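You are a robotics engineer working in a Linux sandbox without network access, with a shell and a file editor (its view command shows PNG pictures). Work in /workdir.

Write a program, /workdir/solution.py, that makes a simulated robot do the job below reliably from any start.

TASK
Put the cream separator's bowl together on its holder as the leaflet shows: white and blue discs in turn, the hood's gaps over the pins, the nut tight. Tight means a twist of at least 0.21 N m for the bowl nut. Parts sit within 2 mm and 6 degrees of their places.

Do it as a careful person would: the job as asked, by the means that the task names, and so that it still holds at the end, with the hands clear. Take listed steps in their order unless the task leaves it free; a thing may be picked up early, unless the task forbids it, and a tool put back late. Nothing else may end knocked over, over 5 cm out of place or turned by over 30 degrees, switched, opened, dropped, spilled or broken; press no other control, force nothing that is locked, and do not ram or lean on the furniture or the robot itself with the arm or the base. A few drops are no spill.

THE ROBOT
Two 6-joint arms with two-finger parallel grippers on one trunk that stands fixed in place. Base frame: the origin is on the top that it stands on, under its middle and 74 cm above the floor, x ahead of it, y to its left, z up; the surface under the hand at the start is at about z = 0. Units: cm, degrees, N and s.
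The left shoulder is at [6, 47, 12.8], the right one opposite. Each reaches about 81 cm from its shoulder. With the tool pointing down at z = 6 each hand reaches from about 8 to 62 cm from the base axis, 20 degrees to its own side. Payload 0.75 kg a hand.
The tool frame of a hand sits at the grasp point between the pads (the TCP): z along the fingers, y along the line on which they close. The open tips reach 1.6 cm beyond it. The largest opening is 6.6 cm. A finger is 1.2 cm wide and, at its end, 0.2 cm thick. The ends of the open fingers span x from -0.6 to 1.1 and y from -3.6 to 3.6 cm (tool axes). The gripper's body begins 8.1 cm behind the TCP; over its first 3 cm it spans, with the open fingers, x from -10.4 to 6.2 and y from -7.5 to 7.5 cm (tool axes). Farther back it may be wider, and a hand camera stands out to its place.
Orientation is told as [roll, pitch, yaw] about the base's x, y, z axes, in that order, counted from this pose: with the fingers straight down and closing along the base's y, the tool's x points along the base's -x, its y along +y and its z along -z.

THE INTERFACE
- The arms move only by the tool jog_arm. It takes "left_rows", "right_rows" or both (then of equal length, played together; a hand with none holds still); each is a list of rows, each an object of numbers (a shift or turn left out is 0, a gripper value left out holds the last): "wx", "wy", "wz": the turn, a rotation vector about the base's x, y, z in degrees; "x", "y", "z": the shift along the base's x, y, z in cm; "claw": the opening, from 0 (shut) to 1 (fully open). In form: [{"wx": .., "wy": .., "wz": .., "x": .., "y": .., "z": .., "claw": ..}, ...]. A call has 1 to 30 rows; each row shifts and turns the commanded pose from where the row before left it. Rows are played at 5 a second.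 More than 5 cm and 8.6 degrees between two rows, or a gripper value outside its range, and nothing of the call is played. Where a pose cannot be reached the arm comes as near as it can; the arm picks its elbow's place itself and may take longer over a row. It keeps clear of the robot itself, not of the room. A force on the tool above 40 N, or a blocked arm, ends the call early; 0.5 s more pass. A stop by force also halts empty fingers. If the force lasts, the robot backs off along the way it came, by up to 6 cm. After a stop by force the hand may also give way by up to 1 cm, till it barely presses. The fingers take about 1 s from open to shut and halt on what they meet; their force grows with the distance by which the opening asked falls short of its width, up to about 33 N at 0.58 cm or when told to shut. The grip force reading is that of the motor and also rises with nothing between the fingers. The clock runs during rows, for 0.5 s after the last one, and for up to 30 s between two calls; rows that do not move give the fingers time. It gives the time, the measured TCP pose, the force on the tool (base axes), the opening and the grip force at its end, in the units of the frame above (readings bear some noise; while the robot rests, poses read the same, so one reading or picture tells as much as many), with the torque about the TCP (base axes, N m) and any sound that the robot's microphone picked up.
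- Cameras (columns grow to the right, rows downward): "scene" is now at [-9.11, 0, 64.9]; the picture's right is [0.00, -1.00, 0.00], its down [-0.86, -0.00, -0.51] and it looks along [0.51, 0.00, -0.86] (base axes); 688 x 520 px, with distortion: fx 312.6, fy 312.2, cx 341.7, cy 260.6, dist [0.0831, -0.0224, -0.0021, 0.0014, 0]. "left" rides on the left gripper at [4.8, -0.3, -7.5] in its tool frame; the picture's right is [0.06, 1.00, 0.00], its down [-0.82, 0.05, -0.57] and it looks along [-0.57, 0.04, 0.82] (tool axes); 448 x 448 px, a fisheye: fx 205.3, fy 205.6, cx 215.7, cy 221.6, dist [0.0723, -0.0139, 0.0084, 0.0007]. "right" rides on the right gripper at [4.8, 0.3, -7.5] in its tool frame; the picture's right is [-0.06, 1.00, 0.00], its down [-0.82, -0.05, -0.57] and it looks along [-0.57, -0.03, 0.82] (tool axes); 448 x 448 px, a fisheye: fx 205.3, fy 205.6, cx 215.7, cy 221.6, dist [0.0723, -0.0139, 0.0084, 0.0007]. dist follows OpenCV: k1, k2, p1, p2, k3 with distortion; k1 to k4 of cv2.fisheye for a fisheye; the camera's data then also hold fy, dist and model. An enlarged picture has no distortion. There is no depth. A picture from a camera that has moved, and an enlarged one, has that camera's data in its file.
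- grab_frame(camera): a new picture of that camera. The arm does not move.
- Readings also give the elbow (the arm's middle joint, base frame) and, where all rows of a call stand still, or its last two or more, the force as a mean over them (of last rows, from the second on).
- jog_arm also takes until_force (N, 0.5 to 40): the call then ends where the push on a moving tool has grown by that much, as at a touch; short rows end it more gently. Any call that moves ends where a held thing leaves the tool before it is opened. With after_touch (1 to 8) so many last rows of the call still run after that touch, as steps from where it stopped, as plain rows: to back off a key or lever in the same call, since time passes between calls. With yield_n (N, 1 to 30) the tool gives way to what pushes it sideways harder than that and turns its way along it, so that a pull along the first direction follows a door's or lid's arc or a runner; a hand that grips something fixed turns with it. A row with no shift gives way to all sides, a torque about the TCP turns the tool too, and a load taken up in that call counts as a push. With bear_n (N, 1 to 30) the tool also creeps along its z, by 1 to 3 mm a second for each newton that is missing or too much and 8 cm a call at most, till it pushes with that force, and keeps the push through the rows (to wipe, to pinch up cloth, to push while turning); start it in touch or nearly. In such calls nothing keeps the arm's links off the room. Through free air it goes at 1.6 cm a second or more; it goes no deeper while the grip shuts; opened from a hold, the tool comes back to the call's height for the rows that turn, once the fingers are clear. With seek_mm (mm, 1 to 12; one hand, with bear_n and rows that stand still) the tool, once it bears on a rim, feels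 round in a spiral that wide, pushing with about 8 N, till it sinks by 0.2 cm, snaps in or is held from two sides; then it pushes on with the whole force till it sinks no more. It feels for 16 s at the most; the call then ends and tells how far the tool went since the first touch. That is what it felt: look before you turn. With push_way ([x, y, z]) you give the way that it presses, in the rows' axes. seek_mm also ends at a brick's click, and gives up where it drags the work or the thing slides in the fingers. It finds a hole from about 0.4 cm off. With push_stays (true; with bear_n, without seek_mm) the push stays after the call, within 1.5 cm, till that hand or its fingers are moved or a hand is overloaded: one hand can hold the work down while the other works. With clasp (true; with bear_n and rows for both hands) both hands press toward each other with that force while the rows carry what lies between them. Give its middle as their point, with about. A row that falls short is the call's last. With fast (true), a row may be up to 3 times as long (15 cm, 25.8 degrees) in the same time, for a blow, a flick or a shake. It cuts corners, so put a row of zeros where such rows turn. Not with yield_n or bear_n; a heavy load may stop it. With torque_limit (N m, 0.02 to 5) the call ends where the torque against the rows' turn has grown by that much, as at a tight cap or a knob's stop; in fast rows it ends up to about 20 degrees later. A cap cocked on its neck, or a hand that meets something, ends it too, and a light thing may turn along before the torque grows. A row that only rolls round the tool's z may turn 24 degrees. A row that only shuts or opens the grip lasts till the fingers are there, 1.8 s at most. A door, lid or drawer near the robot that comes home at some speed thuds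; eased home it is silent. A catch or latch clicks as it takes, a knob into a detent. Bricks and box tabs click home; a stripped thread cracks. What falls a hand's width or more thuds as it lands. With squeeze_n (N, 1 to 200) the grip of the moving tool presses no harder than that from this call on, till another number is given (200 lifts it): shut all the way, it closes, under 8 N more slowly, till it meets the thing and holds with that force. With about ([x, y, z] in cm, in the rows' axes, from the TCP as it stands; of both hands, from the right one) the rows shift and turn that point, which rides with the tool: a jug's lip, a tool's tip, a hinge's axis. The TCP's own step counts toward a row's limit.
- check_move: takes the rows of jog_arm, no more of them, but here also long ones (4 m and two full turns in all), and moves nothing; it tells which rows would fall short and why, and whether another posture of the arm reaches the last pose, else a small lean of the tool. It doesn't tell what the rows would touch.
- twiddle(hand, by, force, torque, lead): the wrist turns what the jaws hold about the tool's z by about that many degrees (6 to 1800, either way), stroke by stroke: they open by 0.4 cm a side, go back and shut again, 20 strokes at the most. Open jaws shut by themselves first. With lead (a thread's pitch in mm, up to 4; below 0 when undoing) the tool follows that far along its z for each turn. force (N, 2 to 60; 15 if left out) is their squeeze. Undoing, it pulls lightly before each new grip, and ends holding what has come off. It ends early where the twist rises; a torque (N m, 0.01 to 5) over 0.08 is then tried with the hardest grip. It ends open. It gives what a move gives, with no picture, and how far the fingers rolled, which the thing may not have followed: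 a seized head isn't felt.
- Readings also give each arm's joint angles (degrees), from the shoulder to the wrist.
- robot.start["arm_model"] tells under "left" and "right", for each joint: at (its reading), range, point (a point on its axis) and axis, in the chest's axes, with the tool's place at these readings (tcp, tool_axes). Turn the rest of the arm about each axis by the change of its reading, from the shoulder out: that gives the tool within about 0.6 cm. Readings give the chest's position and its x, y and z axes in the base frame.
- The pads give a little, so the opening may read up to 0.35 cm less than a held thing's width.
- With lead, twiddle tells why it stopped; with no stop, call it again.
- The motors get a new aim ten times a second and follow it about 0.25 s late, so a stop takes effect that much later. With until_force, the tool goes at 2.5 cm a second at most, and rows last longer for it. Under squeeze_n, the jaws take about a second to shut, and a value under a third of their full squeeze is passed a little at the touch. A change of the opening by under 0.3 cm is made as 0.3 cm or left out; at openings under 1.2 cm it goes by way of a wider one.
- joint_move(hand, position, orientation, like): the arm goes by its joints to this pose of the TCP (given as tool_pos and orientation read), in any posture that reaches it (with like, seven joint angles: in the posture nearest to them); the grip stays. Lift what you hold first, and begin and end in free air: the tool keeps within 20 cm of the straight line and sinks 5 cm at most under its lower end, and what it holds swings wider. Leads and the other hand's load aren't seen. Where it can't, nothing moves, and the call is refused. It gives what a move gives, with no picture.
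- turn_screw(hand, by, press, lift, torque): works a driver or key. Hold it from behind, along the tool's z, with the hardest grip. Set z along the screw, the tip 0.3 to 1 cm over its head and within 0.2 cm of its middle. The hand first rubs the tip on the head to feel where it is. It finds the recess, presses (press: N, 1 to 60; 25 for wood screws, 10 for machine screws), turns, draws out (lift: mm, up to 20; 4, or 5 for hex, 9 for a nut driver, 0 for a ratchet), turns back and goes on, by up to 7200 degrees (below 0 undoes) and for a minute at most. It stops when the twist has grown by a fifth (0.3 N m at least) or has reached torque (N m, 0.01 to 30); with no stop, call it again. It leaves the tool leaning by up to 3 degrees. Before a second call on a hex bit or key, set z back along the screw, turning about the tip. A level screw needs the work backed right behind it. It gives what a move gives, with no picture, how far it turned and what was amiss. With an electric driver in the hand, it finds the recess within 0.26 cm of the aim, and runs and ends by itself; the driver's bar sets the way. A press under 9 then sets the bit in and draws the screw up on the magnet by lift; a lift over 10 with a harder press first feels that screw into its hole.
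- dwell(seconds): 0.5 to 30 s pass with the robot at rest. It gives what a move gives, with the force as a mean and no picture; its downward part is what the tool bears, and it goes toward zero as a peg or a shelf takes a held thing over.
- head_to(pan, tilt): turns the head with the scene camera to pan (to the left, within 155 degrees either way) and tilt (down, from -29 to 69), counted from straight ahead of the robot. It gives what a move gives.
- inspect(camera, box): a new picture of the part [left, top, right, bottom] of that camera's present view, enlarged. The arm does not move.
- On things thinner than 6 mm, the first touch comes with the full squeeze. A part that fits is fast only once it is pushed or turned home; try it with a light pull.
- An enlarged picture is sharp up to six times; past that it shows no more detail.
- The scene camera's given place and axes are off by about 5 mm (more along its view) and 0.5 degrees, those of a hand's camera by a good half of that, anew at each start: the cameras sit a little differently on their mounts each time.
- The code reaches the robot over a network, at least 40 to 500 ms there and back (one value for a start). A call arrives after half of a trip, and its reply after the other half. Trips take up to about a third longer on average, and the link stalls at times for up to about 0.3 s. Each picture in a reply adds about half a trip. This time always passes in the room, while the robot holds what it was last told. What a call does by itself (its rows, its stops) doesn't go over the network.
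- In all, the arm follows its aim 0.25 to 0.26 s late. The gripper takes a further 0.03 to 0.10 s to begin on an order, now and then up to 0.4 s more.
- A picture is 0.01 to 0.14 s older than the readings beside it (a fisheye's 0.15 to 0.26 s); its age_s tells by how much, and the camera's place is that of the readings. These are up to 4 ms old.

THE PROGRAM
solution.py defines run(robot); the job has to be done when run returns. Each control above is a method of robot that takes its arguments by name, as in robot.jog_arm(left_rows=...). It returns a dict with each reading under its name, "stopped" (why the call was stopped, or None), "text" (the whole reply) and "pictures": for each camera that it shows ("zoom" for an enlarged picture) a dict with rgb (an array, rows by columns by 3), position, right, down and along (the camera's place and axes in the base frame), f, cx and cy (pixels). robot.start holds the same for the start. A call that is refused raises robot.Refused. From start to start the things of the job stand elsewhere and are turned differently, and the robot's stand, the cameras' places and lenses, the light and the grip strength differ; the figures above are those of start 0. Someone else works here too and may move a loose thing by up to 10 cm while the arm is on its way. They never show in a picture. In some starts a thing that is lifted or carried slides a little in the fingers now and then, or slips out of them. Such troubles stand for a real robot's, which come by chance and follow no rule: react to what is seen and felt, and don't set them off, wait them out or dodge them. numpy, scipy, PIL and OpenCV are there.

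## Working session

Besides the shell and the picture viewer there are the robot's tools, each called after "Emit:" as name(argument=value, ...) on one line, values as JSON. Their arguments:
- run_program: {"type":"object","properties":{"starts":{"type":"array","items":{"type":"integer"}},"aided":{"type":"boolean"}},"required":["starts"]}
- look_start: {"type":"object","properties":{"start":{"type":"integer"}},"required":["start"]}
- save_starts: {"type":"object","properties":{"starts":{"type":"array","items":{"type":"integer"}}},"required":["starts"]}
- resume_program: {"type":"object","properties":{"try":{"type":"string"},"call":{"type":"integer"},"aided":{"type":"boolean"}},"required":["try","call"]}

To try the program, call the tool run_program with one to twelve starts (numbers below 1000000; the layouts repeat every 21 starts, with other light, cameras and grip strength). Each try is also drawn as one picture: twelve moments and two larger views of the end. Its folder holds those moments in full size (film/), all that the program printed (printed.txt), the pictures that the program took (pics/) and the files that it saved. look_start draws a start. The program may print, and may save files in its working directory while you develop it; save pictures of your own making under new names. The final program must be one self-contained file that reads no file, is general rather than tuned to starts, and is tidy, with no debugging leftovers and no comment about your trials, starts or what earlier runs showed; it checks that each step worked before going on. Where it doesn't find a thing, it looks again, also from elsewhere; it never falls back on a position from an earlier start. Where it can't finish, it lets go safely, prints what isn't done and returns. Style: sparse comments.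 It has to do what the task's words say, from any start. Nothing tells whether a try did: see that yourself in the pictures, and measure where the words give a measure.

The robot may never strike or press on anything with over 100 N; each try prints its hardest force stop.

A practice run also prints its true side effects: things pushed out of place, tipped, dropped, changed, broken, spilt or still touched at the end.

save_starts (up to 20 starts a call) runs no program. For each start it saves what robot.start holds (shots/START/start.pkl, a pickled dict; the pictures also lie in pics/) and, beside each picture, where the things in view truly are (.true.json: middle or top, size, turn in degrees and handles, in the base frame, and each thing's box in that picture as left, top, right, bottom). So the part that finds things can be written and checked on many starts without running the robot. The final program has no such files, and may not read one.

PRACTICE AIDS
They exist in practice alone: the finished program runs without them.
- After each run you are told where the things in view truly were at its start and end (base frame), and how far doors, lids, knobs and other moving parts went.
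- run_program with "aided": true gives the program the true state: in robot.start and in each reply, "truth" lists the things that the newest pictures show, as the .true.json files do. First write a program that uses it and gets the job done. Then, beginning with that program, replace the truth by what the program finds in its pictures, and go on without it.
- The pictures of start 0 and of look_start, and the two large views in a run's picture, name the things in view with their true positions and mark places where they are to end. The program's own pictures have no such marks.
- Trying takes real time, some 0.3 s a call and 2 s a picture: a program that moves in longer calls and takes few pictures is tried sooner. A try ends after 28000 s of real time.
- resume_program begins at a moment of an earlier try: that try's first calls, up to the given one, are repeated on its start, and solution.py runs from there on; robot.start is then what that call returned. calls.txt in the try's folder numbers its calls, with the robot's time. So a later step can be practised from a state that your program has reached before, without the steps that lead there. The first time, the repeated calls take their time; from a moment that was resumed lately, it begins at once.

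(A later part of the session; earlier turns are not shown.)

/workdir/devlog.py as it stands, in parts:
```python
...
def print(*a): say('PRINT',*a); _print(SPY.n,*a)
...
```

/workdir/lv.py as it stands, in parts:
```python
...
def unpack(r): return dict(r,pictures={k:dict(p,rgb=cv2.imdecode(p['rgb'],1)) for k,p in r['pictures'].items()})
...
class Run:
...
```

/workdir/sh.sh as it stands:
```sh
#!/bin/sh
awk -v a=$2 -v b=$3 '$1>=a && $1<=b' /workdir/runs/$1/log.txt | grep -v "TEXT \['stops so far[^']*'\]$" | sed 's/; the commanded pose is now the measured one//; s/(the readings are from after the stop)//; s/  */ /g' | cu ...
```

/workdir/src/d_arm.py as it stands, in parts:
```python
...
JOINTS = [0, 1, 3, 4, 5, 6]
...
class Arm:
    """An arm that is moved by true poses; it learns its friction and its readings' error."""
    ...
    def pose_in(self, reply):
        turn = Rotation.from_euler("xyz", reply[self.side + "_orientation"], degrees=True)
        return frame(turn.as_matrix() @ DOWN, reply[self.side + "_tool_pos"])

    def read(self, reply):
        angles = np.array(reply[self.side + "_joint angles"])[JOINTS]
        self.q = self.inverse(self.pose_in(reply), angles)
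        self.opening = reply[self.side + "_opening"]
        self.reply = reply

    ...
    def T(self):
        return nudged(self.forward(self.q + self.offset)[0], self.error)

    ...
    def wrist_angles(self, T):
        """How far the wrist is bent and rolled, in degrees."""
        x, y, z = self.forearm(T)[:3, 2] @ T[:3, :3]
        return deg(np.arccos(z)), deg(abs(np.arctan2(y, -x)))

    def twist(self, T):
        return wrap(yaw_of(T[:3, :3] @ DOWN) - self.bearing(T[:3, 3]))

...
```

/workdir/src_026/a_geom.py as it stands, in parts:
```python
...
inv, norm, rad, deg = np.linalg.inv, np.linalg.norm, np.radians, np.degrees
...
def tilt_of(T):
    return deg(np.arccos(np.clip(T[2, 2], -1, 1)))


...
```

Emit:
run_program(starts=[221,229,20,228,318,325,324,331,317,330,322,332], aided=true)

```text
start 221: the program ran to its end; ended at 1106 s after 1022 calls; force stops 0; side effects: bowl base is still touched; picture: runs/028_start221/film.png
truly, at the start (base frame, cm): bowl base middle [12.3, 35.0, 5.2], turned -112.0 degrees; sealing ring middle [18.9, -56.5, 1.5], turned -105.0 degrees; distributor cone middle [35.0, 32.0, 2.9], turned -25.0 degrees; white disc middle [24.7, 1.7, 3.0], turned -99.0 degrees; blue disc middle [25.6, -41.7, 3.0], turned -77.0 degrees; white disc middle [33.8, 0.3, 3.0], turned -99.0 degrees; blue disc middle [26.1, 10.8, 3.0], turned -99.0 degrees; white disc middle [23.5, -32.7, 3.0], turned -77.0 degrees; blue disc middle [30.3, -21.7, 3.0], turned -77.0 degrees; white disc middle [21.4, -23.8, 3.0], turned -77.0 degrees; blue disc middle [27.5, 19.9, 3.0], turned -99.0 degrees; white disc middle [35.2, 9.4, 3.0], turned -99.0 degrees; red top disc middle [32.4, -30.6, 3.7], turned -77.0 degrees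; bowl hood middle [31.6, -60.0, 3.6], turned -77.0 degrees; bowl nut middle [40.5, -54.4, 0.7], turned 175.0 degrees; drying board middle [30.7, 10.1, 2.3], turned -99.0 degrees
truly, at the end (base frame, cm): bowl base middle [9.8, 19.8, 14.7], turned -145.0 degrees; sealing ring middle [18.9, -56.5, 1.5], turned -105.0 degrees; distributor cone middle [35.0, 32.0, 2.9], turned -25.0 degrees; white disc middle [24.7, 1.7, 3.0], turned -99.0 degrees; blue disc middle [25.6, -41.7, 3.0], turned -77.0 degrees; white disc middle [33.8, 0.3, 3.0], turned -99.0 degrees; blue disc middle [26.1, 10.8, 3.0], turned -99.0 degrees; white disc middle [23.5, -32.7, 3.0], turned -77.0 degrees; blue disc middle [30.3, -21.7, 3.0], turned -77.0 degrees; white disc middle [21.4, -23.8, 3.0], turned -77.0 degrees; blue disc middle [27.5, 19.9, 3.0], turned -99.0 degrees; white disc middle [35.2, 9.4, 3.0], turned -99.0 degrees; red top disc middle [32.4, -30.6, 3.7], turned -77.0 degrees; bowl hood middle [31.6, -60.0, 3.6], turned -77.0 degrees; bowl nut middle [40.5, -54.4, 0.7], turned 175.0 degrees; bowl rest middle [19.6, 33.2, 1.0], turned -66.0 degrees
61 Setback: the left arm was stopped: stopped in row 6 (left hand): the held thing left the tool; the commanded pose is now the measured one
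75 Setback: the base is not in its seat
94 Setback: the left arm fell short of its aim
98 Setback: the left arm fell short of its aim
140 Setback: there is no room to set the base down
144 Setback: the left arm fell short of its aim
148 Setback: the left arm fell short of its aim
152 Setback: the left arm fell short of its aim
156 Setback: the left arm fell short of its aim
198 Setback: there is no room to set the base down
202 Setback: the left arm fell short of its aim
206 Setback: the left arm fell short of its aim
210 Setback: the left arm fell short of its aim
214 Setback: the left arm fell short of its aim
256 Setback: there is no room to set the base down
260 Setback: the left arm fell short of its aim
264 Setback: the left arm fell short of its aim
268 Setback: the left arm fell short of its aim
268 Not done: base, ring, cone, white disc, blue disc, white disc, blue disc, white disc, blue disc, white disc, blue disc, white disc, top disc, hood, nut (the left arm fell short of its aim)
308 Setback: there is no room to set the base down
350 Setback: there is no room to set the base down
392 Setback: there is no room to set the base down
434 Setback: there is no room to set the base down
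476 Setback: there is no room to set the base down
518 Setback: there is no room to set the base down
560 Setback: there is no room to set the base down
602 Setback: there is no room to set the base down
644 Setback: there is no room to set the base down
686 Setback: there is no room to set the base down
728 Setback: there is no room to set the base down
770 Setback: there is no room to set the base down
812 Setback: there is no room to set the base down
854 Setback: there is no room to set the base down
896 Setback: there is no room to set the base down
938 Setback: there is no room to set the base down
980 Setback: there is no room to set the base down
1022 Setback: there is no room to set the base down
1022 The hands are not clear: there is no room to set the base down
end: 1022 calls 1072s cpu 454

start 229: the program ran to its end; ended at 1087 s after 701 calls; force stops 0; side effects: none; picture: runs/028_start229/film.png
truly, at the start (base frame, cm): bowl base middle [21.1, 43.3, 5.3], turned -71.0 degrees; sealing ring middle [24.3, -52.5, 1.5], turned -94.0 degrees; distributor cone middle [38.3, -7.2, 2.9], turned 76.0 degrees; white disc middle [26.5, 9.8, 3.0], turned -93.0 degrees; blue disc middle [23.2, -35.6, 3.0], turned -88.0 degrees; white disc middle [35.6, 9.4, 3.0], turned -93.0 degrees; blue disc middle [26.9, 19.0, 3.0], turned -93.0 degrees; white disc middle [22.9, -26.4, 3.0], turned -88.0 degrees; blue disc middle [31.9, -16.9, 3.0], turned -88.0 degrees; white disc middle [22.7, -17.2, 3.0], turned -88.0 degrees; blue disc middle [27.3, 28.2, 3.0], turned -93.0 degrees; white disc middle [36.0, 18.6, 3.0], turned -93.0 degrees; red top disc middle [32.1, -26.1, 3.7], turned -88.0 degrees; bowl hood middle [44.5, -35.7,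 3.6], turned 176.0 degrees; bowl nut middle [35.2, -48.1, 0.7], turned -45.0 degrees; drying board middle [31.5, 18.8, 2.3], turned -93.0 degrees
truly, at the end (base frame, cm): bowl base middle [26.5, -5.0, 6.7], turned -93.0 degrees; sealing ring middle [26.4, -5.0, 3.4], turned -14.0 degrees; distributor cone middle [26.6, -5.0, 6.4], turned 86.0 degrees; white disc middle [26.6, -5.0, 5.9], turned -107.0 degrees; blue disc middle [26.5, -4.9, 5.6], turned -60.0 degrees; white disc middle [26.6, -5.0, 6.6], turned -107.0 degrees; blue disc middle [26.6, -5.0, 6.3], turned -109.0 degrees; white disc middle [26.5, -5.0, 5.2], turned -87.0 degrees; blue disc middle [26.5, -5.0, 4.9], turned -89.0 degrees; white disc middle [26.5, -5.0, 4.6], turned -97.0 degrees; blue disc middle [26.5, -4.9, 7.0], turned -134.0 degrees; white disc middle [26.6, -5.0, 7.3], turned -125.0 degrees; red top disc middle [26.5, -4.9, 8.4], turned -63.0 degrees; bowl hood middle [26.6, -4.9, 7.2], turned -94.0 degrees; bowl nut middle [26.5, -5.0, 11.4], turned -114.0 degrees; ring rest middle [24.2, -53.0, 0.7], turned -94.0 degrees
end: 701 calls 1087s cpu 111

start 20: the program ran to its end; ended at 1450 s after 779 calls; force stops 0; side effects: none; picture: runs/028_start20/film.png
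truly, at the start (base frame, cm): bowl base middle [32.1, 59.3, 5.3], turned 29.0 degrees; sealing ring middle [22.8, -40.5, 1.5], turned -118.0 degrees; distributor cone middle [4.6, 29.3, 2.9], turned 26.0 degrees; white disc middle [26.7, 17.9, 3.0], turned -90.0 degrees; blue disc middle [27.4, -27.4, 3.0], turned -91.0 degrees; white disc middle [35.9, 17.9, 3.0], turned -90.0 degrees; blue disc middle [26.6, 27.1, 3.0], turned -90.0 degrees; white disc middle [27.6, -18.2, 3.0], turned -91.0 degrees; blue disc middle [37.0, -9.2, 3.0], turned -91.0 degrees; white disc middle [27.8, -9.0, 3.0], turned -91.0 degrees; blue disc middle [26.5, 36.3, 3.0], turned -90.0 degrees; white disc middle [35.8, 27.1, 3.0], turned -90.0 degrees; red top disc middle [36.8, -18.4, 3.7], turned -91.0 degrees; bowl hood middle [13.1, -27.2, 3.6], turned 105.0 degrees; bowl nut middle [57.3, -6.2, 0.7], turned -21.0 degrees; ring rest middle [22.8, -40.5, 0.7], turned -118.0 degrees
truly, at the end (base frame, cm): bowl base middle [26.5, 5.0, 6.7], turned -93.0 degrees; bowl hood middle [26.5, 5.1, 7.2], turned 87.0 degrees; bowl nut middle [26.5, 5.0, 11.4], turned -42.0 degrees; bowl rest middle [26.5, 48.0, 1.0], turned -90.0 degrees; ring rest middle [23.0, -40.8, 0.7], turned -118.0 degrees; drying board middle [31.2, 27.1, 2.3], turned -90.0 degrees; drying board middle [32.2, -18.3, 2.3], turned -91.0 degrees
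end: 779 calls 1450s cpu 157

start 228: the program ran to its end; ended at 1113 s after 728 calls; force stops 1, the hardest at 40 N; side effects: none; picture: runs/028_start228/film.png
truly, at the start (base frame, cm): bowl base middle [46.1, 39.6, 5.3], turned -175.0 degrees; sealing ring middle [29.0, -52.3, 1.5], turned -94.0 degrees; distributor cone middle [8.9, 23.1, 2.9], turned 37.0 degrees; white disc middle [32.4, 8.2, 3.0], turned -83.0 degrees; blue disc middle [23.3, -36.6, 3.0], turned -93.0 degrees; white disc middle [41.6, 9.2, 3.0], turned -83.0 degrees; blue disc middle [31.4, 17.3, 3.0], turned -83.0 degrees; white disc middle [23.7, -27.4, 3.0], turned -93.0 degrees; blue disc middle [33.3, -18.6, 3.0], turned -93.0 degrees; white disc middle [24.1, -18.2, 3.0], turned -93.0 degrees; blue disc middle [30.3, 26.4, 3.0], turned -83.0 degrees; white disc middle [40.5, 18.3, 3.0], turned -83.0 degrees; red top disc middle [32.9, -27.8, 3.7], turned -93.0 degrees; bowl hood middle [51.3, -25.0, 3.6], turned -137.0 degrees; bowl nut middle [35.1, -61.8, 0.7], turned -40.0 degrees; drying board middle [28.3, -27.6, 2.3], turned -93.0 degrees
truly, at the end (base frame, cm): bowl base middle [26.5, -5.0, 6.7], turned 87.0 degrees; sealing ring middle [26.6, -4.9, 3.4], turned -22.0 degrees; distributor cone middle [26.6, -4.9, 6.4], turned 45.0 degrees; white disc middle [26.6, -5.0, 4.6], turned -95.0 degrees; blue disc middle [26.5, -4.9, 7.0], turned 10.0 degrees; white disc middle [26.5, -5.0, 5.2], turned -105.0 degrees; blue disc middle [26.6, -4.9, 4.9], turned -105.0 degrees; white disc middle [26.5, -4.9, 7.3], turned -71.0 degrees; blue disc middle [26.6, -5.0, 6.3], turned -70.0 degrees; white disc middle [26.5, -5.0, 6.6], turned -90.0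 degrees; blue disc middle [26.6, -5.0, 5.6], turned -137.0 degrees; white disc middle [26.6, -5.0, 5.9], turned -117.0 degrees; red top disc middle [26.5, -4.9, 8.4], turned -71.0 degrees; bowl hood middle [26.5, -4.9, 7.2], turned -94.0 degrees; bowl nut middle [26.5, -5.0, 11.4], turned 76.0 degrees; ring rest middle [29.0, -52.3, 0.7], turned -94.0 degrees
511 Setback: the nut is not where it was seen
539 Setback: the right arm was stopped: stopped in row 7 (right hand): the force on the tool passed its limit at 40 N (the readings are from after the stop); the commanded pose is now the measured one
end: 728 calls 1112s cpu 160

start 318: the program ran to its end; ended at 1110 s after 691 calls; force stops 0; side effects: none; picture: runs/028_start318/film.png
truly, at the start (base frame, cm): bowl base middle [24.0, 53.7, 5.3], turned -178.0 degrees; sealing ring middle [19.8, -39.4, 1.5], turned -118.0 degrees; distributor cone middle [41.1, 41.2, 3.4], turned 152.0 degrees; white disc middle [25.9, 17.7, 3.0], turned -100.0 degrees; blue disc middle [23.8, -24.8, 3.0], turned -93.0 degrees; white disc middle [34.9, 16.2, 3.0], turned -100.0 degrees; blue disc middle [27.4, 26.8, 3.0], turned -100.0 degrees; white disc middle [24.3, -15.6, 3.0], turned -93.0 degrees; blue disc middle [33.9, -6.8, 3.0], turned -93.0 degrees; white disc middle [24.7, -6.4, 3.0], turned -93.0 degrees; blue disc middle [29.0, 35.9, 3.0], turned -100.0 degrees; white disc middle [36.5, 25.2, 3.0], turned -100.0 degrees; red top disc middle [33.4, -16.0, 3.7], turned -93.0 degrees; bowl hood middle [37.8, -27.9, 4.3], turned -79.0 degrees; bowl nut middle [47.3, -36.3, 0.7], turned -22.0 degrees; ring rest middle [19.8, -39.4, 0.7], turned -118.0 degrees
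truly, at the end (base frame, cm): bowl base middle [26.5, 5.0, 6.7], turned 87.0 degrees; bowl hood middle [26.5, 5.0, 7.2], turned -93.0 degrees; bowl nut middle [26.5, 5.0, 11.4], turned -40.0 degrees; bowl rest middle [26.7, 47.5, 1.0], turned -88.0 degrees; ring rest middle [19.9, -39.2, 0.7], turned -118.0 degrees; drying board middle [32.0, 26.1, 2.3], turned -100.0 degrees
end: 691 calls 1110s cpu 109

start 325: the program ran to its end; ended at 1146 s after 652 calls; force stops 0; side effects: none; picture: runs/028_start325/film.png
truly, at the start (base frame, cm): bowl base middle [17.4, 55.6, 5.3], turned -113.0 degrees; sealing ring middle [39.1, -37.5, 1.5], turned -111.0 degrees; distributor cone middle [36.7, 43.5, 3.4], turned -144.0 degrees; white disc middle [28.4, 17.0, 3.0], turned -84.0 degrees; blue disc middle [25.8, -25.7, 3.0], turned -90.0 degrees; white disc middle [37.6, 18.0, 3.0], turned -84.0 degrees; blue disc middle [27.4, 26.1, 3.0], turned -84.0 degrees; white disc middle [25.8, -16.5, 3.0], turned -90.0 degrees; blue disc middle [34.9, -7.3, 3.0], turned -90.0 degrees; white disc middle [25.7, -7.3, 3.0], turned -90.0 degrees; blue disc middle [26.4, 35.3, 3.0], turned -84.0 degrees; white disc middle [36.5, 27.2, 3.0], turned -84.0 degrees; red top disc middle [35.0, -16.5, 3.7], turned -90.0 degrees; bowl hood middle [46.5, -18.5, 3.6], turned -61.0 degrees; bowl nut middle [14.8, -33.0, 0.7], turned 153.0 degrees; drying board middle [32.0, 26.6, 2.3], turned -84.0 degrees
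truly, at the end (base frame, cm): bowl base middle [26.5, 5.0, 6.7], turned 87.0 degrees; bowl hood middle [26.5, 4.9, 7.2], turned -92.0 degrees; bowl nut middle [26.5, 5.0, 11.4], turned -103.0 degrees; bowl rest middle [26.5, 48.0, 1.0], turned -90.0 degrees; ring rest middle [39.1, -37.5, 0.7], turned -111.0 degrees; drying board middle [31.9, 26.7, 2.3], turned -84.0 degrees
end: 652 calls 1146s cpu 112

start 324: the program ran to its end; ended at 1463 s after 799 calls; force stops 0; side effects: none; picture: runs/028_start324/film.png
truly, at the start (base frame, cm): bowl base middle [26.3, 44.3, 5.3], turned -5.0 degrees; sealing ring middle [30.9, -54.9, 1.5], turned -60.0 degrees; distributor cone middle [43.7, 14.4, 2.9], turned -88.0 degrees; white disc middle [15.6, 4.0, 3.0], turned -102.0 degrees; blue disc middle [21.0, -41.9, 3.0], turned -90.0 degrees; white disc middle [24.6, 2.0, 3.0], turned -102.0 degrees; blue disc middle [17.5, 13.0, 3.0], turned -102.0 degrees; white disc middle [21.0, -32.7, 3.0], turned -90.0 degrees; blue disc middle [30.2, -23.5, 3.0], turned -90.0 degrees; white disc middle [21.0, -23.5, 3.0], turned -90.0 degrees; blue disc middle [19.5, 22.0, 3.0], turned -102.0 degrees; white disc middle [26.5, 11.0, 3.0], turned -102.0 degrees; red top disc middle [30.2, -32.7, 3.7], turned -90.0 degrees; bowl hood middle [33.4, -11.6, 3.6], turned 7.0 degrees; drying board middle [22.0, 12.0, 2.3], turned -102.0 degrees; leaflet middle [53.4, -14.7, 13.3], turned -77.0 degrees
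truly, at the end (base frame, cm): bowl base middle [21.5, -10.0, 6.7], turned -93.0 degrees; bowl hood middle [21.6, -10.0, 7.2], turned 87.0 degrees; bowl nut middle [21.5, -10.0, 11.4], turned 138.0 degrees; ring rest middle [30.8, -55.0, 0.7], turned -60.0 degrees; drying board middle [25.6, -32.7, 2.3], turned -90.0 degrees; bowl rest middle [21.5, 33.0, 1.0], turned -90.0 degrees; scrap tray middle [28.0, 90.0, 1.4], turned -90.0 degrees
535 Setback: the right arm was stopped: stopped in row 6 (right hand): the held thing left the tool; the commanded pose is now the measured one
549 Setback: the nut is not in its seat
629 Setback: the nut needs another grip
end: 799 calls 1462s cpu 163

start 331: the program ran to its end; ended at 1081 s after 671 calls; force stops 0; side effects: none; picture: runs/028_start331/film.png
truly, at the start (base frame, cm): bowl base middle [31.2, 36.3, 5.3], turned -116.0 degrees; sealing ring middle [19.0, -56.5, 1.5], turned -68.0 degrees; distributor cone middle [38.2, 9.9, 2.9], turned -82.0 degrees; white disc middle [15.3, 3.0, 3.0], turned -96.0 degrees; blue disc middle [22.4, -42.2, 3.0], turned -93.0 degrees; white disc middle [24.5, 2.1, 3.0], turned -96.0 degrees; blue disc middle [16.3, 12.2, 3.0], turned -96.0 degrees; white disc middle [22.8, -33.0, 3.0], turned -93.0 degrees; blue disc middle [32.4, -24.3, 3.0], turned -93.0 degrees; white disc middle [23.2, -23.8, 3.0], turned -93.0 degrees; blue disc middle [17.2, 21.3, 3.0], turned -96.0 degrees; white disc middle [25.4, 11.2, 3.0], turned -96.0 degrees; red top disc middle [32.0, -33.5, 3.7], turned -93.0 degrees; bowl hood middle [31.5, -48.3, 4.5], turned -94.0 degrees; bowl nut middle [44.5, -35.8, 0.7], turned -89.0 degrees; drying board middle [20.8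, 11.7, 2.3], turned -96.0 degrees
truly, at the end (base frame, cm): bowl base middle [21.5, -10.0, 6.7], turned -92.0 degrees; sealing ring middle [21.5, -10.0, 3.4], turned 36.0 degrees; distributor cone middle [21.5, -10.1, 6.4], turned -129.0 degrees; white disc middle [21.6, -10.1, 6.6], turned -114.0 degrees; blue disc middle [21.5, -10.1, 5.6], turned -64.0 degrees; white disc middle [21.6, -10.1, 4.6], turned -63.0 degrees; blue disc middle [21.6, -10.1, 6.3], turned -85.0 degrees; white disc middle [21.5, -10.0, 5.9], turned -71.0 degrees; blue disc middle [21.5, -10.1, 4.9], turned -68.0 degrees; white disc middle [21.5, -10.1, 5.2], turned -88.0 degrees; blue disc middle [21.6, -10.1, 7.0], turned -72.0 degrees; red top disc middle [21.6, -10.1, 8.4], turned -60.0 degrees; bowl hood middle [21.6, -10.0, 7.2], turned -93.0 degrees; bowl nut middle [21.5, -10.0, 11.4], turned -162.0 degrees; ring rest middle [19.0, -56.5, 0.7], turned -68.0 degrees; drying board middle [27.4, -33.3, 2.3], turned -93.0 degrees
end: 671 calls 1081s cpu 105

start 317: the program ran to its end; ended at 1090 s after 633 calls; force stops 0; side effects: none; picture: runs/028_start317/film.png
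truly, at the start (base frame, cm): bowl base middle [14.4, 30.0, 5.5], turned 121.0 degrees; sealing ring middle [27.5, -51.9, 1.5], turned -88.0 degrees; distributor cone middle [13.3, 8.2, 2.9], turned -16.0 degrees; white disc middle [28.2, 8.8, 3.0], turned -86.0 degrees; blue disc middle [20.6, -36.9, 3.0], turned -87.0 degrees; white disc middle [37.4, 9.3, 3.0], turned -86.0 degrees; blue disc middle [27.6, 18.0, 3.0], turned -86.0 degrees; white disc middle [20.1, -27.7, 3.0], turned -87.0 degrees; blue disc middle [28.8, -18.1, 3.0], turned -87.0 degrees; white disc middle [19.6, -18.6, 3.0], turned -87.0 degrees; blue disc middle [27.1, 27.1, 3.0], turned -86.0 degrees; white disc middle [36.8, 18.5, 3.0], turned -86.0 degrees; red top disc middle [29.3, -27.3, 3.7], turned -87.0 degrees; bowl hood middle [41.2, -25.3, 3.6], turned -166.0 degrees; bowl nut middle [42.8, -42.6, 0.7], turned 74.0 degrees; drying board middle [32.2, 18.2, 2.3], turned -86.0 degrees
truly, at the end (base frame, cm): bowl base middle [26.5, -5.0, 6.7], turned 87.0 degrees; sealing ring middle [26.5, -4.9, 3.4], turned -21.0 degrees; distributor cone middle [26.5, -5.0, 6.4], turned -35.0 degrees; white disc middle [26.5, -4.9, 5.9], turned -96.0 degrees; blue disc middle [26.5, -4.9, 5.6], turned -65.0 degrees; white disc middle [26.5, -5.0, 6.6], turned -98.0 degrees; blue disc middle [26.5, -4.9, 6.3], turned -104.0 degrees; white disc middle [26.5, -4.9, 5.2], turned -86.0 degrees; blue disc middle [26.5, -4.9, 4.9], turned -87.0 degrees; white disc middle [26.5, -4.9, 4.6], turned -98.0 degrees; blue disc middle [26.5, -5.0, 7.0], turned -97.0 degrees; white disc middle [26.5, -5.0, 7.3], turned -111.0 degrees; red top disc middle [26.5, -5.0, 8.4], turned -66.0 degrees; bowl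 hood middle [26.5, -5.0, 7.2], turned -93.0 degrees; bowl nut middle [26.5, -5.0, 11.4], turned 74.0 degrees; ring rest middle [27.4, -51.9, 0.7], turned -88.0 degrees
end: 633 calls 1090s cpu 105

start 330: the program ran to its end; ended at 1158 s after 672 calls; force stops 0; side effects: none; picture: runs/028_start330/film.png
truly, at the start (base frame, cm): bowl base middle [25.7, 58.7, 5.3], turned 32.0 degrees; sealing ring middle [13.0, -32.4, 1.5], turned -100.0 degrees; distributor cone middle [51.9, 30.5, 2.9], turned 74.0 degrees; white disc middle [19.5, 17.6, 3.0], turned -94.0 degrees; blue disc middle [26.0, -26.9, 3.0], turned -90.0 degrees; white disc middle [28.7, 17.0, 3.0], turned -94.0 degrees; blue disc middle [20.2, 26.7, 3.0], turned -94.0 degrees; white disc middle [26.0, -17.7, 3.0], turned -90.0 degrees; blue disc middle [35.2, -8.5, 3.0], turned -90.0 degrees; white disc middle [26.0, -8.5, 3.0], turned -90.0 degrees; blue disc middle [20.8, 35.9, 3.0], turned -94.0 degrees; white disc middle [29.3, 26.1, 3.0], turned -94.0 degrees; red top disc middle [35.2, -17.7, 3.7], turned -90.0 degrees; bowl hood middle [43.6, -33.5, 3.6], turned 26.0 degrees; bowl nut middle [15.7, -19.7, 0.7], turned 69.0 degrees; bowl rest middle [26.5, 48.0, 1.0], turned -90.0 degrees
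truly, at the end (base frame, cm): bowl base middle [26.5, 5.0, 6.7], turned -93.0 degrees; bowl hood middle [26.6, 5.0, 7.2], turned 86.0 degrees; bowl nut middle [26.5, 5.0, 11.4], turned 19.0 degrees; bowl rest middle [26.5, 48.0, 1.0], turned -90.0 degrees; ring rest middle [13.0, -32.5, 0.7], turned -100.0 degrees; drying board middle [24.7, 26.4, 2.3], turned -94.0 degrees
end: 672 calls 1158s cpu 107

start 322: the program ran to its end; ended at 1010 s after 666 calls; force stops 0; side effects: none; picture: runs/028_start322/film.png
truly, at the start (base frame, cm): bowl base middle [21.9, 47.4, 5.5], turned -24.0 degrees; sealing ring middle [27.9, -47.7, 1.5], turned -95.0 degrees; distributor cone middle [43.3, 28.4, 2.9], turned -30.0 degrees; white disc middle [18.2, 14.6, 3.0], turned -95.0 degrees; blue disc middle [25.5, -31.9, 3.0], turned -90.0 degrees; white disc middle [27.3, 13.8, 3.0], turned -95.0 degrees; blue disc middle [19.0, 23.7, 3.0], turned -95.0 degrees; white disc middle [25.5, -22.7, 3.0], turned -90.0 degrees; blue disc middle [34.8, -13.6, 3.0], turned -90.0 degrees; white disc middle [25.6, -13.5, 3.0], turned -90.0 degrees; blue disc middle [19.8, 32.9, 3.0], turned -95.0 degrees; white disc middle [28.1, 22.9, 3.0], turned -95.0 degrees; red top disc middle [34.7, -22.8, 3.7], turned -90.0 degrees; bowl hood middle [49.8, -41.4, 3.6], turned -100.0 degrees; bowl nut middle [48.2, -11.8, 0.7], turned -93.0 degrees; ring rest middle [27.9, -47.7, 0.7], turned -95.0 degrees
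truly, at the end (base frame, cm): bowl base middle [26.5, 0.0, 6.7], turned -93.0 degrees; sealing ring middle [26.6, 0.0, 3.4], turned -31.0 degrees; distributor cone middle [26.5, 0.0, 6.4], turned -70.0 degrees; white disc middle [26.5, 0.0, 5.2], turned -97.0 degrees; blue disc middle [26.5, 0.0, 7.0], turned -67.0 degrees; white disc middle [26.5, 0.0, 4.6], turned -115.0 degrees; blue disc middle [26.5, 0.0, 4.9], turned -104.0 degrees; white disc middle [26.5, 0.0, 7.3], turned -77.0 degrees; blue disc middle [26.5, 0.0, 6.3], turned -64.0 degrees; white disc middle [26.4, 0.0, 6.6], turned -88.0 degrees; blue disc middle [26.5, 0.0, 5.6], turned -147.0 degrees; white disc middle [26.5, 0.0, 5.9], turned -115.0 degrees; red top disc middle [26.5, 0.0, 8.4], turned -67.0 degrees; bowl hood middle [26.5, 0.0, 7.2], turned -93.0 degrees; bowl nut middle [26.5, 0.0, 11.4], turned -158.0 degrees; ring rest middle [27.9, -47.7, 0.7], turned -95.0 degrees
end: 666 calls 1010s cpu 104

start 332: the program ran to its end; ended at 1038 s after 625 calls; force stops 0; side effects: none; picture: runs/028_start332/film.png
truly, at the start (base frame, cm): bowl base middle [30.0, 48.9, 5.3], turned 35.0 degrees; sealing ring middle [25.0, -47.7, 1.5], turned -115.0 degrees; distributor cone middle [44.5, 35.2, 3.6], turned -160.0 degrees; white disc middle [31.6, 12.6, 3.0], turned -99.0 degrees; blue disc middle [24.8, -30.4, 3.0], turned -91.0 degrees; white disc middle [40.7, 11.3, 3.0], turned -99.0 degrees; blue disc middle [33.0, 21.7, 3.0], turned -99.0 degrees; white disc middle [25.0, -21.2, 3.0], turned -91.0 degrees; blue disc middle [34.4, -12.1, 3.0], turned -91.0 degrees; white disc middle [25.2, -12.0, 3.0], turned -91.0 degrees; blue disc middle [34.3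, 30.8, 3.0], turned -99.0 degrees; white disc middle [42.1, 20.4, 3.0], turned -99.0 degrees; red top disc middle [34.2, -21.3, 3.7], turned -91.0 degrees; bowl hood middle [50.0, -32.2, 3.6], turned 33.0 degrees; bowl nut middle [36.9, -41.6, 0.7], turned 68.0 degrees; drying board middle [29.6, -21.3, 2.3], turned -91.0 degrees
truly, at the end (base frame, cm): bowl base middle [26.5, 0.0, 6.7], turned -93.0 degrees; bowl hood middle [26.4, 0.1, 7.2], turned 87.0 degrees; bowl nut middle [26.5, 0.0, 11.4], turned 79.0 degrees; ring rest middle [25.0, -47.5, 0.7], turned -115.0 degrees; bowl rest middle [26.5, 43.0, 1.0], turned -90.0 degrees; drying board middle [29.6, -21.3, 2.3], turned -91.0 degrees; drying board middle [37.5, 21.0, 2.3], turned -99.0 degrees
end: 625 calls 1038s cpu 101
```

```bash
cd /workdir; ./sh.sh 028_start221 40 104 330 | head -60
```

```text
40 83s CHECK left hand would fall short: row 24, 25 (row 24: the arm would meet the robot's body; short by 1.1 cm and 0.0 degrees; no clear posture reaches the last pose from here; it does with the tool turned by [7.0, 11.0, 6.0] degrees about the base axes)
40 83s unreachable left 112 [ 70. 156.] [12.68 35.23 6.18]
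41 83s grip base left twist -145 lean 25
44 94s sight 2.5 base s0.71 L0.73 [14.36 34.87 -0.46] y68 t22.7 true [12.3, 35.0, 5.2] err [ 0.15 0.62 -0.77] y-112 t22
45 94s grip base left twist -165 lean 35
48 129s sight 2.5 base s0.62 L0.76 [14.45 35.01 -0.54] y67 t22.9 true [12.3, 35.0, 5.2] err [ 0.24 0.8 -0.86] y-112 t22
49 129s CHECK left hand would fall short: row 5, 6 (row 5: the arm would meet the robot's body; short by 3.8 cm and 0.0 degrees; another posture of the arm reaches the last pose)
49 129s unreachable left -158 [ 69. 156.] [12.62 35.55 5.57]
50 129s grip base left twist -175 lean 35
55 171s sight 0.8 base s0.72 L0.71 [14.22 35.26 -0.28] y68 t22.5 true [12.3, 35.0, 5.2] err [ 0.04 1.03 -0.58] y-112 t22
59 178s claw 0.0 1.27 32.8
61 184s TEXT ['stopped in row 6 (left hand): the held thing left the tool']
61 184s picked 0.0 ('base s0.00 L0.00 [15.15 33.54 3.73] y68 t22.8 true [12.3, 35.0, 5.2] err [ 0.96 -0.67 3.42] y-112 t22', array([3.04, 0.05, 5.68]))
61 184s PRINT Setback: the left arm was stopped: stopped in row 6 (left hand): the held thing left the tool
65 189s claw 3.5 3.5 0.0
75 203s survey 0 [21.05 -9.54 -0. ] ring 0.90 [ 18.6 -56.4 1.3] t0 cone 0.82 [35. 32.3 -0.3] t0 hood 0.85 [ 30.9 -59.2 0.7] t1 nut 0.91 [ 40.2 -54.3 0.1] t0 base 0.75 [14. 35. -0.3] t22 15
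75 203s PRINT Setback: the base is not in its seat
77 241s claw 3.5 3.5 0.1
78 241s grip base left twist 166 lean 35
82 256s sight 2.5 base s0.60 L0.68 [14.48 35.23 -0.26] y73 t22.6 true [12.0, 35.0, 5.2] err [ 0.54 0.86 -0.57] y-107 t22
83 256s grip base left twist 164 lean 35
86 294s sight 0.8 base s0.72 L0.73 [14.18 35.44 -0.15] y73 t22.7 true [12.0, 35.0, 5.2] err [ 0.24 1.1 -0.46] y-107 t22
88 298s claw 0.0 1.24 33.0
92 303s picked 1.24 ('base s0.66 L0.64 [15.07 34.17 3.66] y73 t21.9 true [13.0, 33.7, 9.1] err [ 0.17 1.03 -0.52] y-107 t21', array([3.05, 0.06, 5.68]))
93 308s TEXT ['left hand out of reach, approached as far as the arm can: row 12 (row 12: joint 6 at its end (1 is at the shoulder); short by 0.5 cm and 2.0 degrees)']
94 309s TEXT ['left hand out of reach, approached as far as the arm can: row 1 (row 1: joint 6 at its end (1 is at the shoulder); short by 2.2 cm and 8.0 degrees)']
94 309s PRINT Setback: the left arm fell short of its aim
97 314s TEXT ['left hand out of reach, approached as far as the arm can: row 4 (row 4: joint 6 at its end (1 is at the shoulder); short by 0.4 cm and 1.0 degrees)']
98 315s TEXT ['left hand out of reach, approached as far as the arm can: row 1 (row 1: joint 6 at its end (1 is at the shoulder); short by 2.1 cm and 8.0 degrees)']
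98 315s PRINT Setback: the left arm fell short of its aim
101 316s CHECK left hand would fall short: row 3, 4, 5, 6, 7, 8, 9, 10, 11, 12, 13, 14, 15, 16, 17, 18, 19, 20, 21, 22, 23 (row 3: joint 6 at its end (1 is at the shoulder); short by 0.7 cm and 5.0 degrees; another posture of the arm reaches the last pose)
101 316s unreachable left 22 [26. 65.] [11. 12. 7.04]
102 316s CHECK left hand would fall short: row 3, 4, 5, 6, 7, 8, 9, 10, 11, 12, 13, 14, 15, 16, 17, 18, 19, 20, 21, 22, 23 (row 3: joint 6 at its end (1 is at the shoulder); short by 0.6 cm and 5.0 degrees; another posture of the arm reaches the last pose)
102 316s unreachable left 21 [26. 66.] [11. 15. 7.04]
103 316s CHECK left hand would fall short: row 3, 4, 5, 6, 7, 8, 9, 10, 11, 12, 13, 14, 15, 16, 17, 18, 19, 20, 21, 22, 23 (row 3: joint 6 at its end (1 is at the shoulder); short by 0.6 cm and 5.0 degrees; another posture of the arm reaches the last pose)
103 316s unreachable left 26 [30. 75.] [ 8. 15. 7.04]
104 316s CHECK left hand would fall short: row 3, 4, 5, 6, 7, 8, 9, 10, 11, 12, 13 (row 3: joint 6 at its end (1 is at the shoulder); short by 0.6 cm and 9.0 degrees; another posture of the arm reaches the last pose)
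104 316s unreachable left -38 [38. 87.] [11. 12. 7.04]
```

```bash
cd /workdir; ./sh.sh 028_start228 495 560 260 | head -50; echo; ./sh.sh 028_start324 520 660 230 | grep -v '^.*watch#' | head -50
```

```text
495 706s claw 5.5 5.52 0.0
497 708s watch#497 seen 210 sup 0.81 jump 0.2 [-0.06 -0. -0.09]
498 708s seated True hood s0.85 L0.85 [25.98 -3.31 3.33] y90 t0.7 true [26.5, -4.9, 7.2] err [-0.53 1.55 -0.27] y-90 t0 sup 0.9529780564263323
499 708s grip nut right twist 13 lean 0
503 719s sight 2.5 nut s0.96 L0.83 [ 36.29 -61.68 0.14] y19 t1.3 true [35.1, -61.8, 0.7] err [1.18 0.13 0.09] y-40 t0
504 719s grip nut right twist 15 lean 0
507 721s sight 2.5 nut s0.39 L0.82 [ 36.28 -61.75 -0. ] y19 t2.0 true [35.1, -61.8, 0.7] err [ 1.17 0.07 -0.05] y-40 t0
508 721s grip nut right twist 15 lean 0
511 725s sight 0.8 nut s0.24 L0.00 [ 36.25 -61.63 -0.23] y18 t2.5 true [26.0, -61.1, 0.7] err [10.23 -0.51 -0.28] y-48 t0
511 725s picked 4.82 None
511 725s PRINT Setback: the nut is not where it was seen
513 727s claw 4.8 4.82 0.1
523 734s survey 0 [25.95 -3.43 0. ] nut 0.79 [ 25.5 -59. -0. ] t0 1
524 734s grip nut right twist 13 lean 0
527 748s sight 2.5 nut s0.27 L0.80 [ 27.02 -61.3 0.46] y22 t1.7 true [26.0, -61.1, 0.7] err [ 1.02 -0.18 0.41] y-48 t0
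528 748s grip nut right twist 26 lean 0
531 755s sight 2.5 nut s0.36 L0.87 [ 27.46 -61.47 -0.04] y10 t12.5 true [26.0, -61.1, 0.7] err [ 1.33 -0.33 -0.11] y-48 t0
532 755s grip nut right twist 14 lean 0
535 762s sight 2.5 nut s0.34 L0.77 [ 28.02 -61.8 -0.47] y6 t24.8 true [26.0, -61.1, 0.7] err [ 1.78 -0.58 -0.58] y-48 t0
536 762s grip nut right twist 10 lean -10
539 771s TEXT ['stops so far: 1, the hardest at 40 N', 'stopped in row 7 (right hand): the force on the tool passed its limit at 40 N ']
539 771s picked 4.82 None
539 771s PRINT Setback: the right arm was stopped: stopped in row 7 (right hand): the force on the tool passed its limit at 40 N 
541 773s claw 4.8 4.82 0.1
543 775s grip nut right twist 10 lean -10
546 777s sight 2.5 nut s0.39 L0.67 [ 26.97 -61.24 0.58] y11 t0.8 true [26.0, -61.1, 0.7] err [ 0.97 -0.14 0.53] y-48 t0
547 777s grip nut right twist -44 lean 0
550 785s sight 2.5 nut s0.58 L0.84 [ 27.23 -61.46 0.19] y12 t8.9 true [26.0, -61.1, 0.7] err [ 1.16 -0.29 0.13] y-48 t0
551 785s grip nut right twist -44 lean 0
556 795s sight 0.8 nut s0.93 L0.82 [ 27.14 -61.25 0.18] y12 t1.4 true [26.0, -61.1, 0.7] err [ 1.13 -0.14 0.13] y-48 t0
559 800s claw 0.0 3.0 17.1

524 931s grip nut right twist 10 lean -10
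527 939s sight 2.5 nut s0.93 L0.95 [ 10.98 -59.92 0.15] y31 t2.8 true [11.4, -60.2, 0.7] err [-0.45 0.29 0.1 ] y-28 t0
528 939s CHECK right hand would fall short: row 7 (row 7: the arm would meet the robot's body; short by 2.6 cm and 0.0 degrees; no clear posture reaches the last pose from here; it does with the tool turned by [3.0, 15.0, 0.0] deg
528 939s unreachable right 10 [49. 16.] [ 10.88 -59.91 2.1 ]
529 939s grip nut right twist 10 lean -10
532 948s sight 0.8 nut s0.90 L0.93 [ 10.84 -60.02 0.06] y30 t2.4 true [11.4, -60.2, 0.7] err [-0.58 0.2 0.01] y-28 t0
534 952s claw 0.0 2.96 18.1
535 955s TEXT ['stopped in row 6 (right hand): the held thing left the tool']
535 955s picked 0.04 ('nut s0.00 L0.00 [ 10.84 -60.09 4.1 ] y31 t2.6 true [11.4, -60.2, 0.7] err [-0.58 0.12 4.05] y-28 t0', array([-0.06, -0.03, 2. ]))
535 955s PRINT Setback: the right arm was stopped: stopped in row 6 (right hand): the held thing left the tool
539 959s claw 4.8 4.81 0.1
549 968s survey 0 [ 21.54 -10.23 0. ] nut 0.44 [ 11.5 -59.4 0.6] t23 1
549 968s PRINT Setback: the nut is not in its seat
551 981s claw 4.8 4.81 0.0
559 982s survey 0 [ 21.54 -10.23 0. ] nut 0.44 [ 11.5 -59.4 0.6] t23 1
567 993s survey 25 [ 21.54 -10.23 0. ] nut 0.44 [ 11.5 -59.4 0.6] t23 1
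575 1002s survey -25 [ 21.54 -10.23 0. ] nut 0.44 [ 11.5 -59.4 0.6] t23 1
583 1020s grip nut right twist 8 lean -10
586 1028s sight 2.5 nut s0.52 L0.96 [ 11.63 -58.69 0.5 ] y32 t4.8 true [12.1, -59.0, 0.7] err [-0.48 0.36 0.45] y-27 t0
587 1028s CHECK right hand would fall short: row 6, 7 (row 6: the arm would meet the robot's body; short by 2.2 cm and 0.0 degrees; no clear posture reaches the last pose from here; it does with the tool turned by [3.0, 15.0, 0.0]
587 1028s unreachable right 6 [55. 1.] [ 11.74 -58.75 2.44]
588 1028s CHECK right hand would fall short: row 11, 12, 16, 17, 18 (row 11: the arm would meet the robot's body; short by 0.1 cm and 4.0 degrees; no clear posture reaches the last pose from here; it does with the tool turned by [
588 1028s unreachable right -53 [53. 38.] [ 11.48 -58.76 2.44]
589 1028s CHECK right hand would fall short: row 21, 22, 23, 24, 25 (row 21: the arm would meet the robot's body; short by 0.8 cm and 0.0 degrees; no clear posture reaches the last pose from here; it does with the tool turned by [
589 1028s unreachable right 127 [ 54. 142.] [ 11.56 -58.62 2.46]
590 1028s CHECK right hand would fall short: row 21, 22, 23, 24, 25 (row 21: the arm would meet the robot's body; short by 0.8 cm and 0.0 degrees; no clear posture reaches the last pose from here; it does with the tool turned by [
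590 1028s unreachable right 128 [ 59. 154.] [ 11.47 -58.79 2.45]
591 1028s CHECK right hand would fall short: row 21, 22, 23, 24, 25, 26 (row 21: the arm would meet the robot's body; short by 1.2 cm and 0.0 degrees; no clear posture reaches the last pose from here)
591 1028s unreachable right -116 [ 59. 152.] [ 11.89 -58.52 2.44]
592 1028s CHECK right hand would fall short: row 7, 8, 9, 10, 11, 12, 16, 17, 18 (row 7: the arm would meet the robot's body; short by 0.1 cm and 6.0 degrees; no clear posture reaches the last pose from here)
592 1028s unreachable right 65 [54. 41.] [ 11.87 -58.53 2.42]
593 1028s CHECK right hand would fall short: row 21, 22, 23, 24, 25, 26 (row 21: the arm would meet the robot's body; short by 1.2 cm and 0.0 degrees; no clear posture reaches the last pose from here)
593 1028s unreachable right -115 [ 54. 138.] [ 11.7 -58.53 2.45]
594 1028s CHECK right hand would fall short: row 7, 8, 9 (row 7: the arm would meet the robot's body; short by 1.0 cm and 0.0 degrees; no clear posture reaches the last pose from here; it does with the tool turned by [6.0, 29.0, -
594 1028s unreachable right 6 [50. 2.] [ 11.6 -58.53 2.44]
595 1028s grip nut right twist 6 lean -35
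598 1039s sight 2.5 nut s0.93 L0.97 [ 11.75 -58.59 0.24] y32 t3.9 true [12.1, -59.0, 0.7] err [-0.4 0.41 0.18] y-27 t0
599 1039s CHECK right hand would fall short: row 11 (row 11: the arm would meet the robot's body; short by 0.5 cm and 0.0 degrees; no clear posture reaches the last pose from here; it does with the tool turned by [3.0, 15.0, 2.0] 
599 1039s unreachable right 6 [56. 11.] [ 11.75 -58.82 2.17]
600 1039s CHECK right hand would fall short: row 12, 13 (row 12: the arm would meet the robot's body; short by 3.2 cm and 1.0 degrees; no clear posture reaches the last pose from here; it does with the tool turned by [6.0, 29.0, -
600 1039s unreachable right 6 [51. 15.] [ 11.61 -58.6 2.18]
601 1039s CHECK right hand would fall short: row 12, 16, 17, 18 (row 12: the arm would meet the robot's body; short by 0.1 cm and 4.0 degrees; no clear posture reaches the last pose from here; it does with the tool turned by [13.0
601 1039s unreachable right -53 [55. 30.] [ 11.49 -58.83 2.15]
602 1039s CHECK right hand would fall short: row 8, 9, 10, 11, 12, 13, 17, 18, 19 (row 8: the arm would meet the robot's body; short by 0.1 cm and 6.0 degrees; no clear posture reaches the last pose from here)
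602 1039s unreachable right 65 [53. 54.] [ 11.87 -58.59 2.18]
603 1039s CHECK right hand would fall short: row 12, 13, 17, 18, 19 (row 12: the arm would meet the robot's body; short by 0.0 cm and 4.0 degrees; no clear posture reaches the last pose from here; it does with the tool turned by [
603 1039s unreachable right -54 [51. 45.] [ 11.61 -58.6 2.18]
604 1039s CHECK right hand would fall short: row 22, 23, 24, 25, 26 (row 22: the arm would meet the robot's body; short by 0.9 cm and 0.0 degrees; no clear posture reaches the last pose from here; it does with the tool turned by [
604 1039s unreachable right 127 [ 56. 150.] [ 11.57 -58.69 2.18]
605 1039s CHECK right hand would fall short: row 21, 22, 23, 24, 25 (row 21: the arm would meet the robot's body; short by 1.8 cm and 0.0 degrees; no clear posture reaches the last pose from here)
```

```bash
cd /workdir; cat > t77.py <<'EOF'
from lv import *
R=Run('028_start221'); s=R.L[0]['r']; print(np.array(s['arm_model']['left']['range']))
class S: start=unpack(s)
arm=Arm(S,'left')
for n in range(36,100):
    c=R.calls[n]
    if c['name']=='jog_arm' and 'left_rows' in c['k']:
        arm.read(c['r']); T=arm.pose_in(c['r']); print(n,len(c['k']['left_rows']),np.array(c['r']['left_joint angles'])[JOINTS],T[:3,3],'twist %.0f'%deg(arm.twist(T)),np.round(arm.wrist_angles(T)),'tilt %.0f'%(180-tilt_of(T)))
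EOF
export OMP_NUM_THREADS=1; python3 t77.py; python3 lv.py 028_start228 4 1 526 527 530 531 534 535 545 546
```

```text
[[-175.  175.]
 [-104.   70.]
 [   0.    0.]
 [   2.  178.]
 [-175.  175.]
 [-105.  126.]
 [-175.  175.]]
42 5 [  57.4  -31.5  136.7    4.    89.6 -140.6] [12.   35.07 14.35] twist -134 [ 91. 140.] tilt 15
46 7 [  68.1  -32.1  139.5    0.5   90.  -148.3] [10.22 36.08 13.33] twist -147 [ 91. 148.] tilt 18
51 5 [  72.1  -29.6  139.9   -2.8   89.9 -151.9] [10.5  36.31 12.7 ] twist -157 [ 91. 152.] tilt 20
52 3 [  73.3  -30.   139.6   -2.9   90.2 -151. ] [10.32 36.13 12.92] twist -157 [ 91. 151.] tilt 20
53 3 [  73.   -29.8  139.6   -3.1   90.  -151.3] [10.44 36.11 12.88] twist -157 [ 91. 151.] tilt 20
54 8 [  66.2  -18.1  145.    -5.1   72.6 -156.4] [13.08 35.17  6.35] twist -166 [ 74. 156.] tilt 20
56 3 [  66.6  -18.6  145.1   -4.9   73.6 -156.2] [12.81 35.42  6.58] twist -165 [ 75. 156.] tilt 21
57 3 [  66.6  -19.   145.1   -4.8   73.8 -155.9] [12.75 35.43  6.71] twist -165 [ 75. 156.] tilt 20
58 3 [  66.6  -19.   145.1   -4.9   73.7 -155.9] [12.8  35.39  6.72] twist -165 [ 75. 156.] tilt 20
59 2 [  66.7  -19.   145.    -5.    73.7 -156. ] [12.85 35.31  6.73] twist -165 [ 75. 156.] tilt 20
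60 8 [  65.9  -15.5  141.9   -5.2   73.2 -156.5] [13.8  33.84  6.75] twist -165 [ 74. 156.] tilt 20
61 6 [  65.8  -20.6  137.1   -4.7   82.7 -157.1] [13.76 33.7  10.8 ] twist -165 [ 84. 157.] tilt 20
62 1 [  65.8  -20.6  137.1   -4.7   82.5 -157.1] [13.77 33.64 10.78] twist -165 [ 84. 157.] tilt 20
64 1 [  65.8  -20.6  137.    -4.7   82.4 -157.1] [13.81 33.55 10.79] twist -164 [ 84. 157.] tilt 19
65 2 [  65.8  -20.7  137.    -4.6   82.2 -157.1] [13.79 33.45 10.81] twist -164 [ 83. 157.] tilt 19
66 30 [  8.2 -25.5 122.    6.1  88.5 -75.9] [26.04 41.96 19.29] twist -70 [89. 76.] tilt 8
67 25 [-19.9 -20.1 106.7  -0.1  96.3   1.8] [28.79 55.25 24.83] twist 2 [97.  2.] tilt 3
76 1 [-20.1 -19.9 106.2   0.1  96.3   2. ] [28.96 55.37 25.03] twist 2 [97.  2.] tilt 3
77 2 [-20.1 -19.9 106.2   0.1  96.3   2. ] [28.95 55.36 25.02] twist 2 [97.  2.] tilt 3
79 30 [  20.2  -25.4  123.8    8.4   94.8 -101.2] [21.59 38.2  18.84] twist -92 [ 96. 101.] tilt 16
80 28 [  85.5  -24.6  136.8   -8.2   94.4 -155.4] [ 9.77 35.45 13.56] twist -170 [ 96. 155.] tilt 28
84 4 [  85.   -24.   137.9   -9.1   93.5 -155.5] [10.15 35.72 13.  ] twist -172 [ 95. 156.] tilt 29
85 8 [  78.6  -13.2  143.3  -12.4   76.9 -158.1] [12.7  34.98  6.58] twist 179 [ 78. 158.] tilt 29
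87 3 [  79.1  -14.3  143.8  -12.1   76.9 -158.1] [12.45 35.13  6.73] twist 179 [ 78. 158.] tilt 29
88 2 [  79.4  -14.5  143.9  -12.2   77.  -157.7] [12.39 35.13  6.74] twist 179 [ 78. 158.] tilt 29
89 9 [  77.6  -11.   140.7  -13.    76.9 -159.1] [13.4  33.74  6.76] twist 178 [ 78. 159.] tilt 29
90 6 [  77.4  -16.4  136.7  -12.5   86.3 -160.6] [13.35 33.85 10.69] twist 179 [ 87. 161.] tilt 29
93 30 [  79.1  -15.7  125.3  -15.4   94.9 -175.2] [14.55 30.5  15.73] twist 166 [ 96. 175.] tilt 29
94 30 [  79.6  -15.3  125.   -15.6   94.7 -175.2] [14.53 30.22 15.71] twist 166 [ 96. 175.] tilt 29
95 1 [  79.6  -15.3  124.9  -15.7   94.7 -175.2] [14.54 30.18 15.74] twist 166 [ 96. 175.] tilt 29
97 30 [  80.6  -15.3  123.8  -15.8   95.5 -175.2] [14.35 29.74 16.23] twist 167 [ 96. 175.] tilt 29
98 27 [  80.9  -14.8  123.7  -16.    95.5 -175.2] [14.34 29.6  16.15] twist 166 [ 96. 175.] tilt 29
99 1 [  80.9  -14.8  123.6  -16.    95.5 -175.2] [14.34 29.58 16.17] twist 166 [ 96. 175.] tilt 29
```

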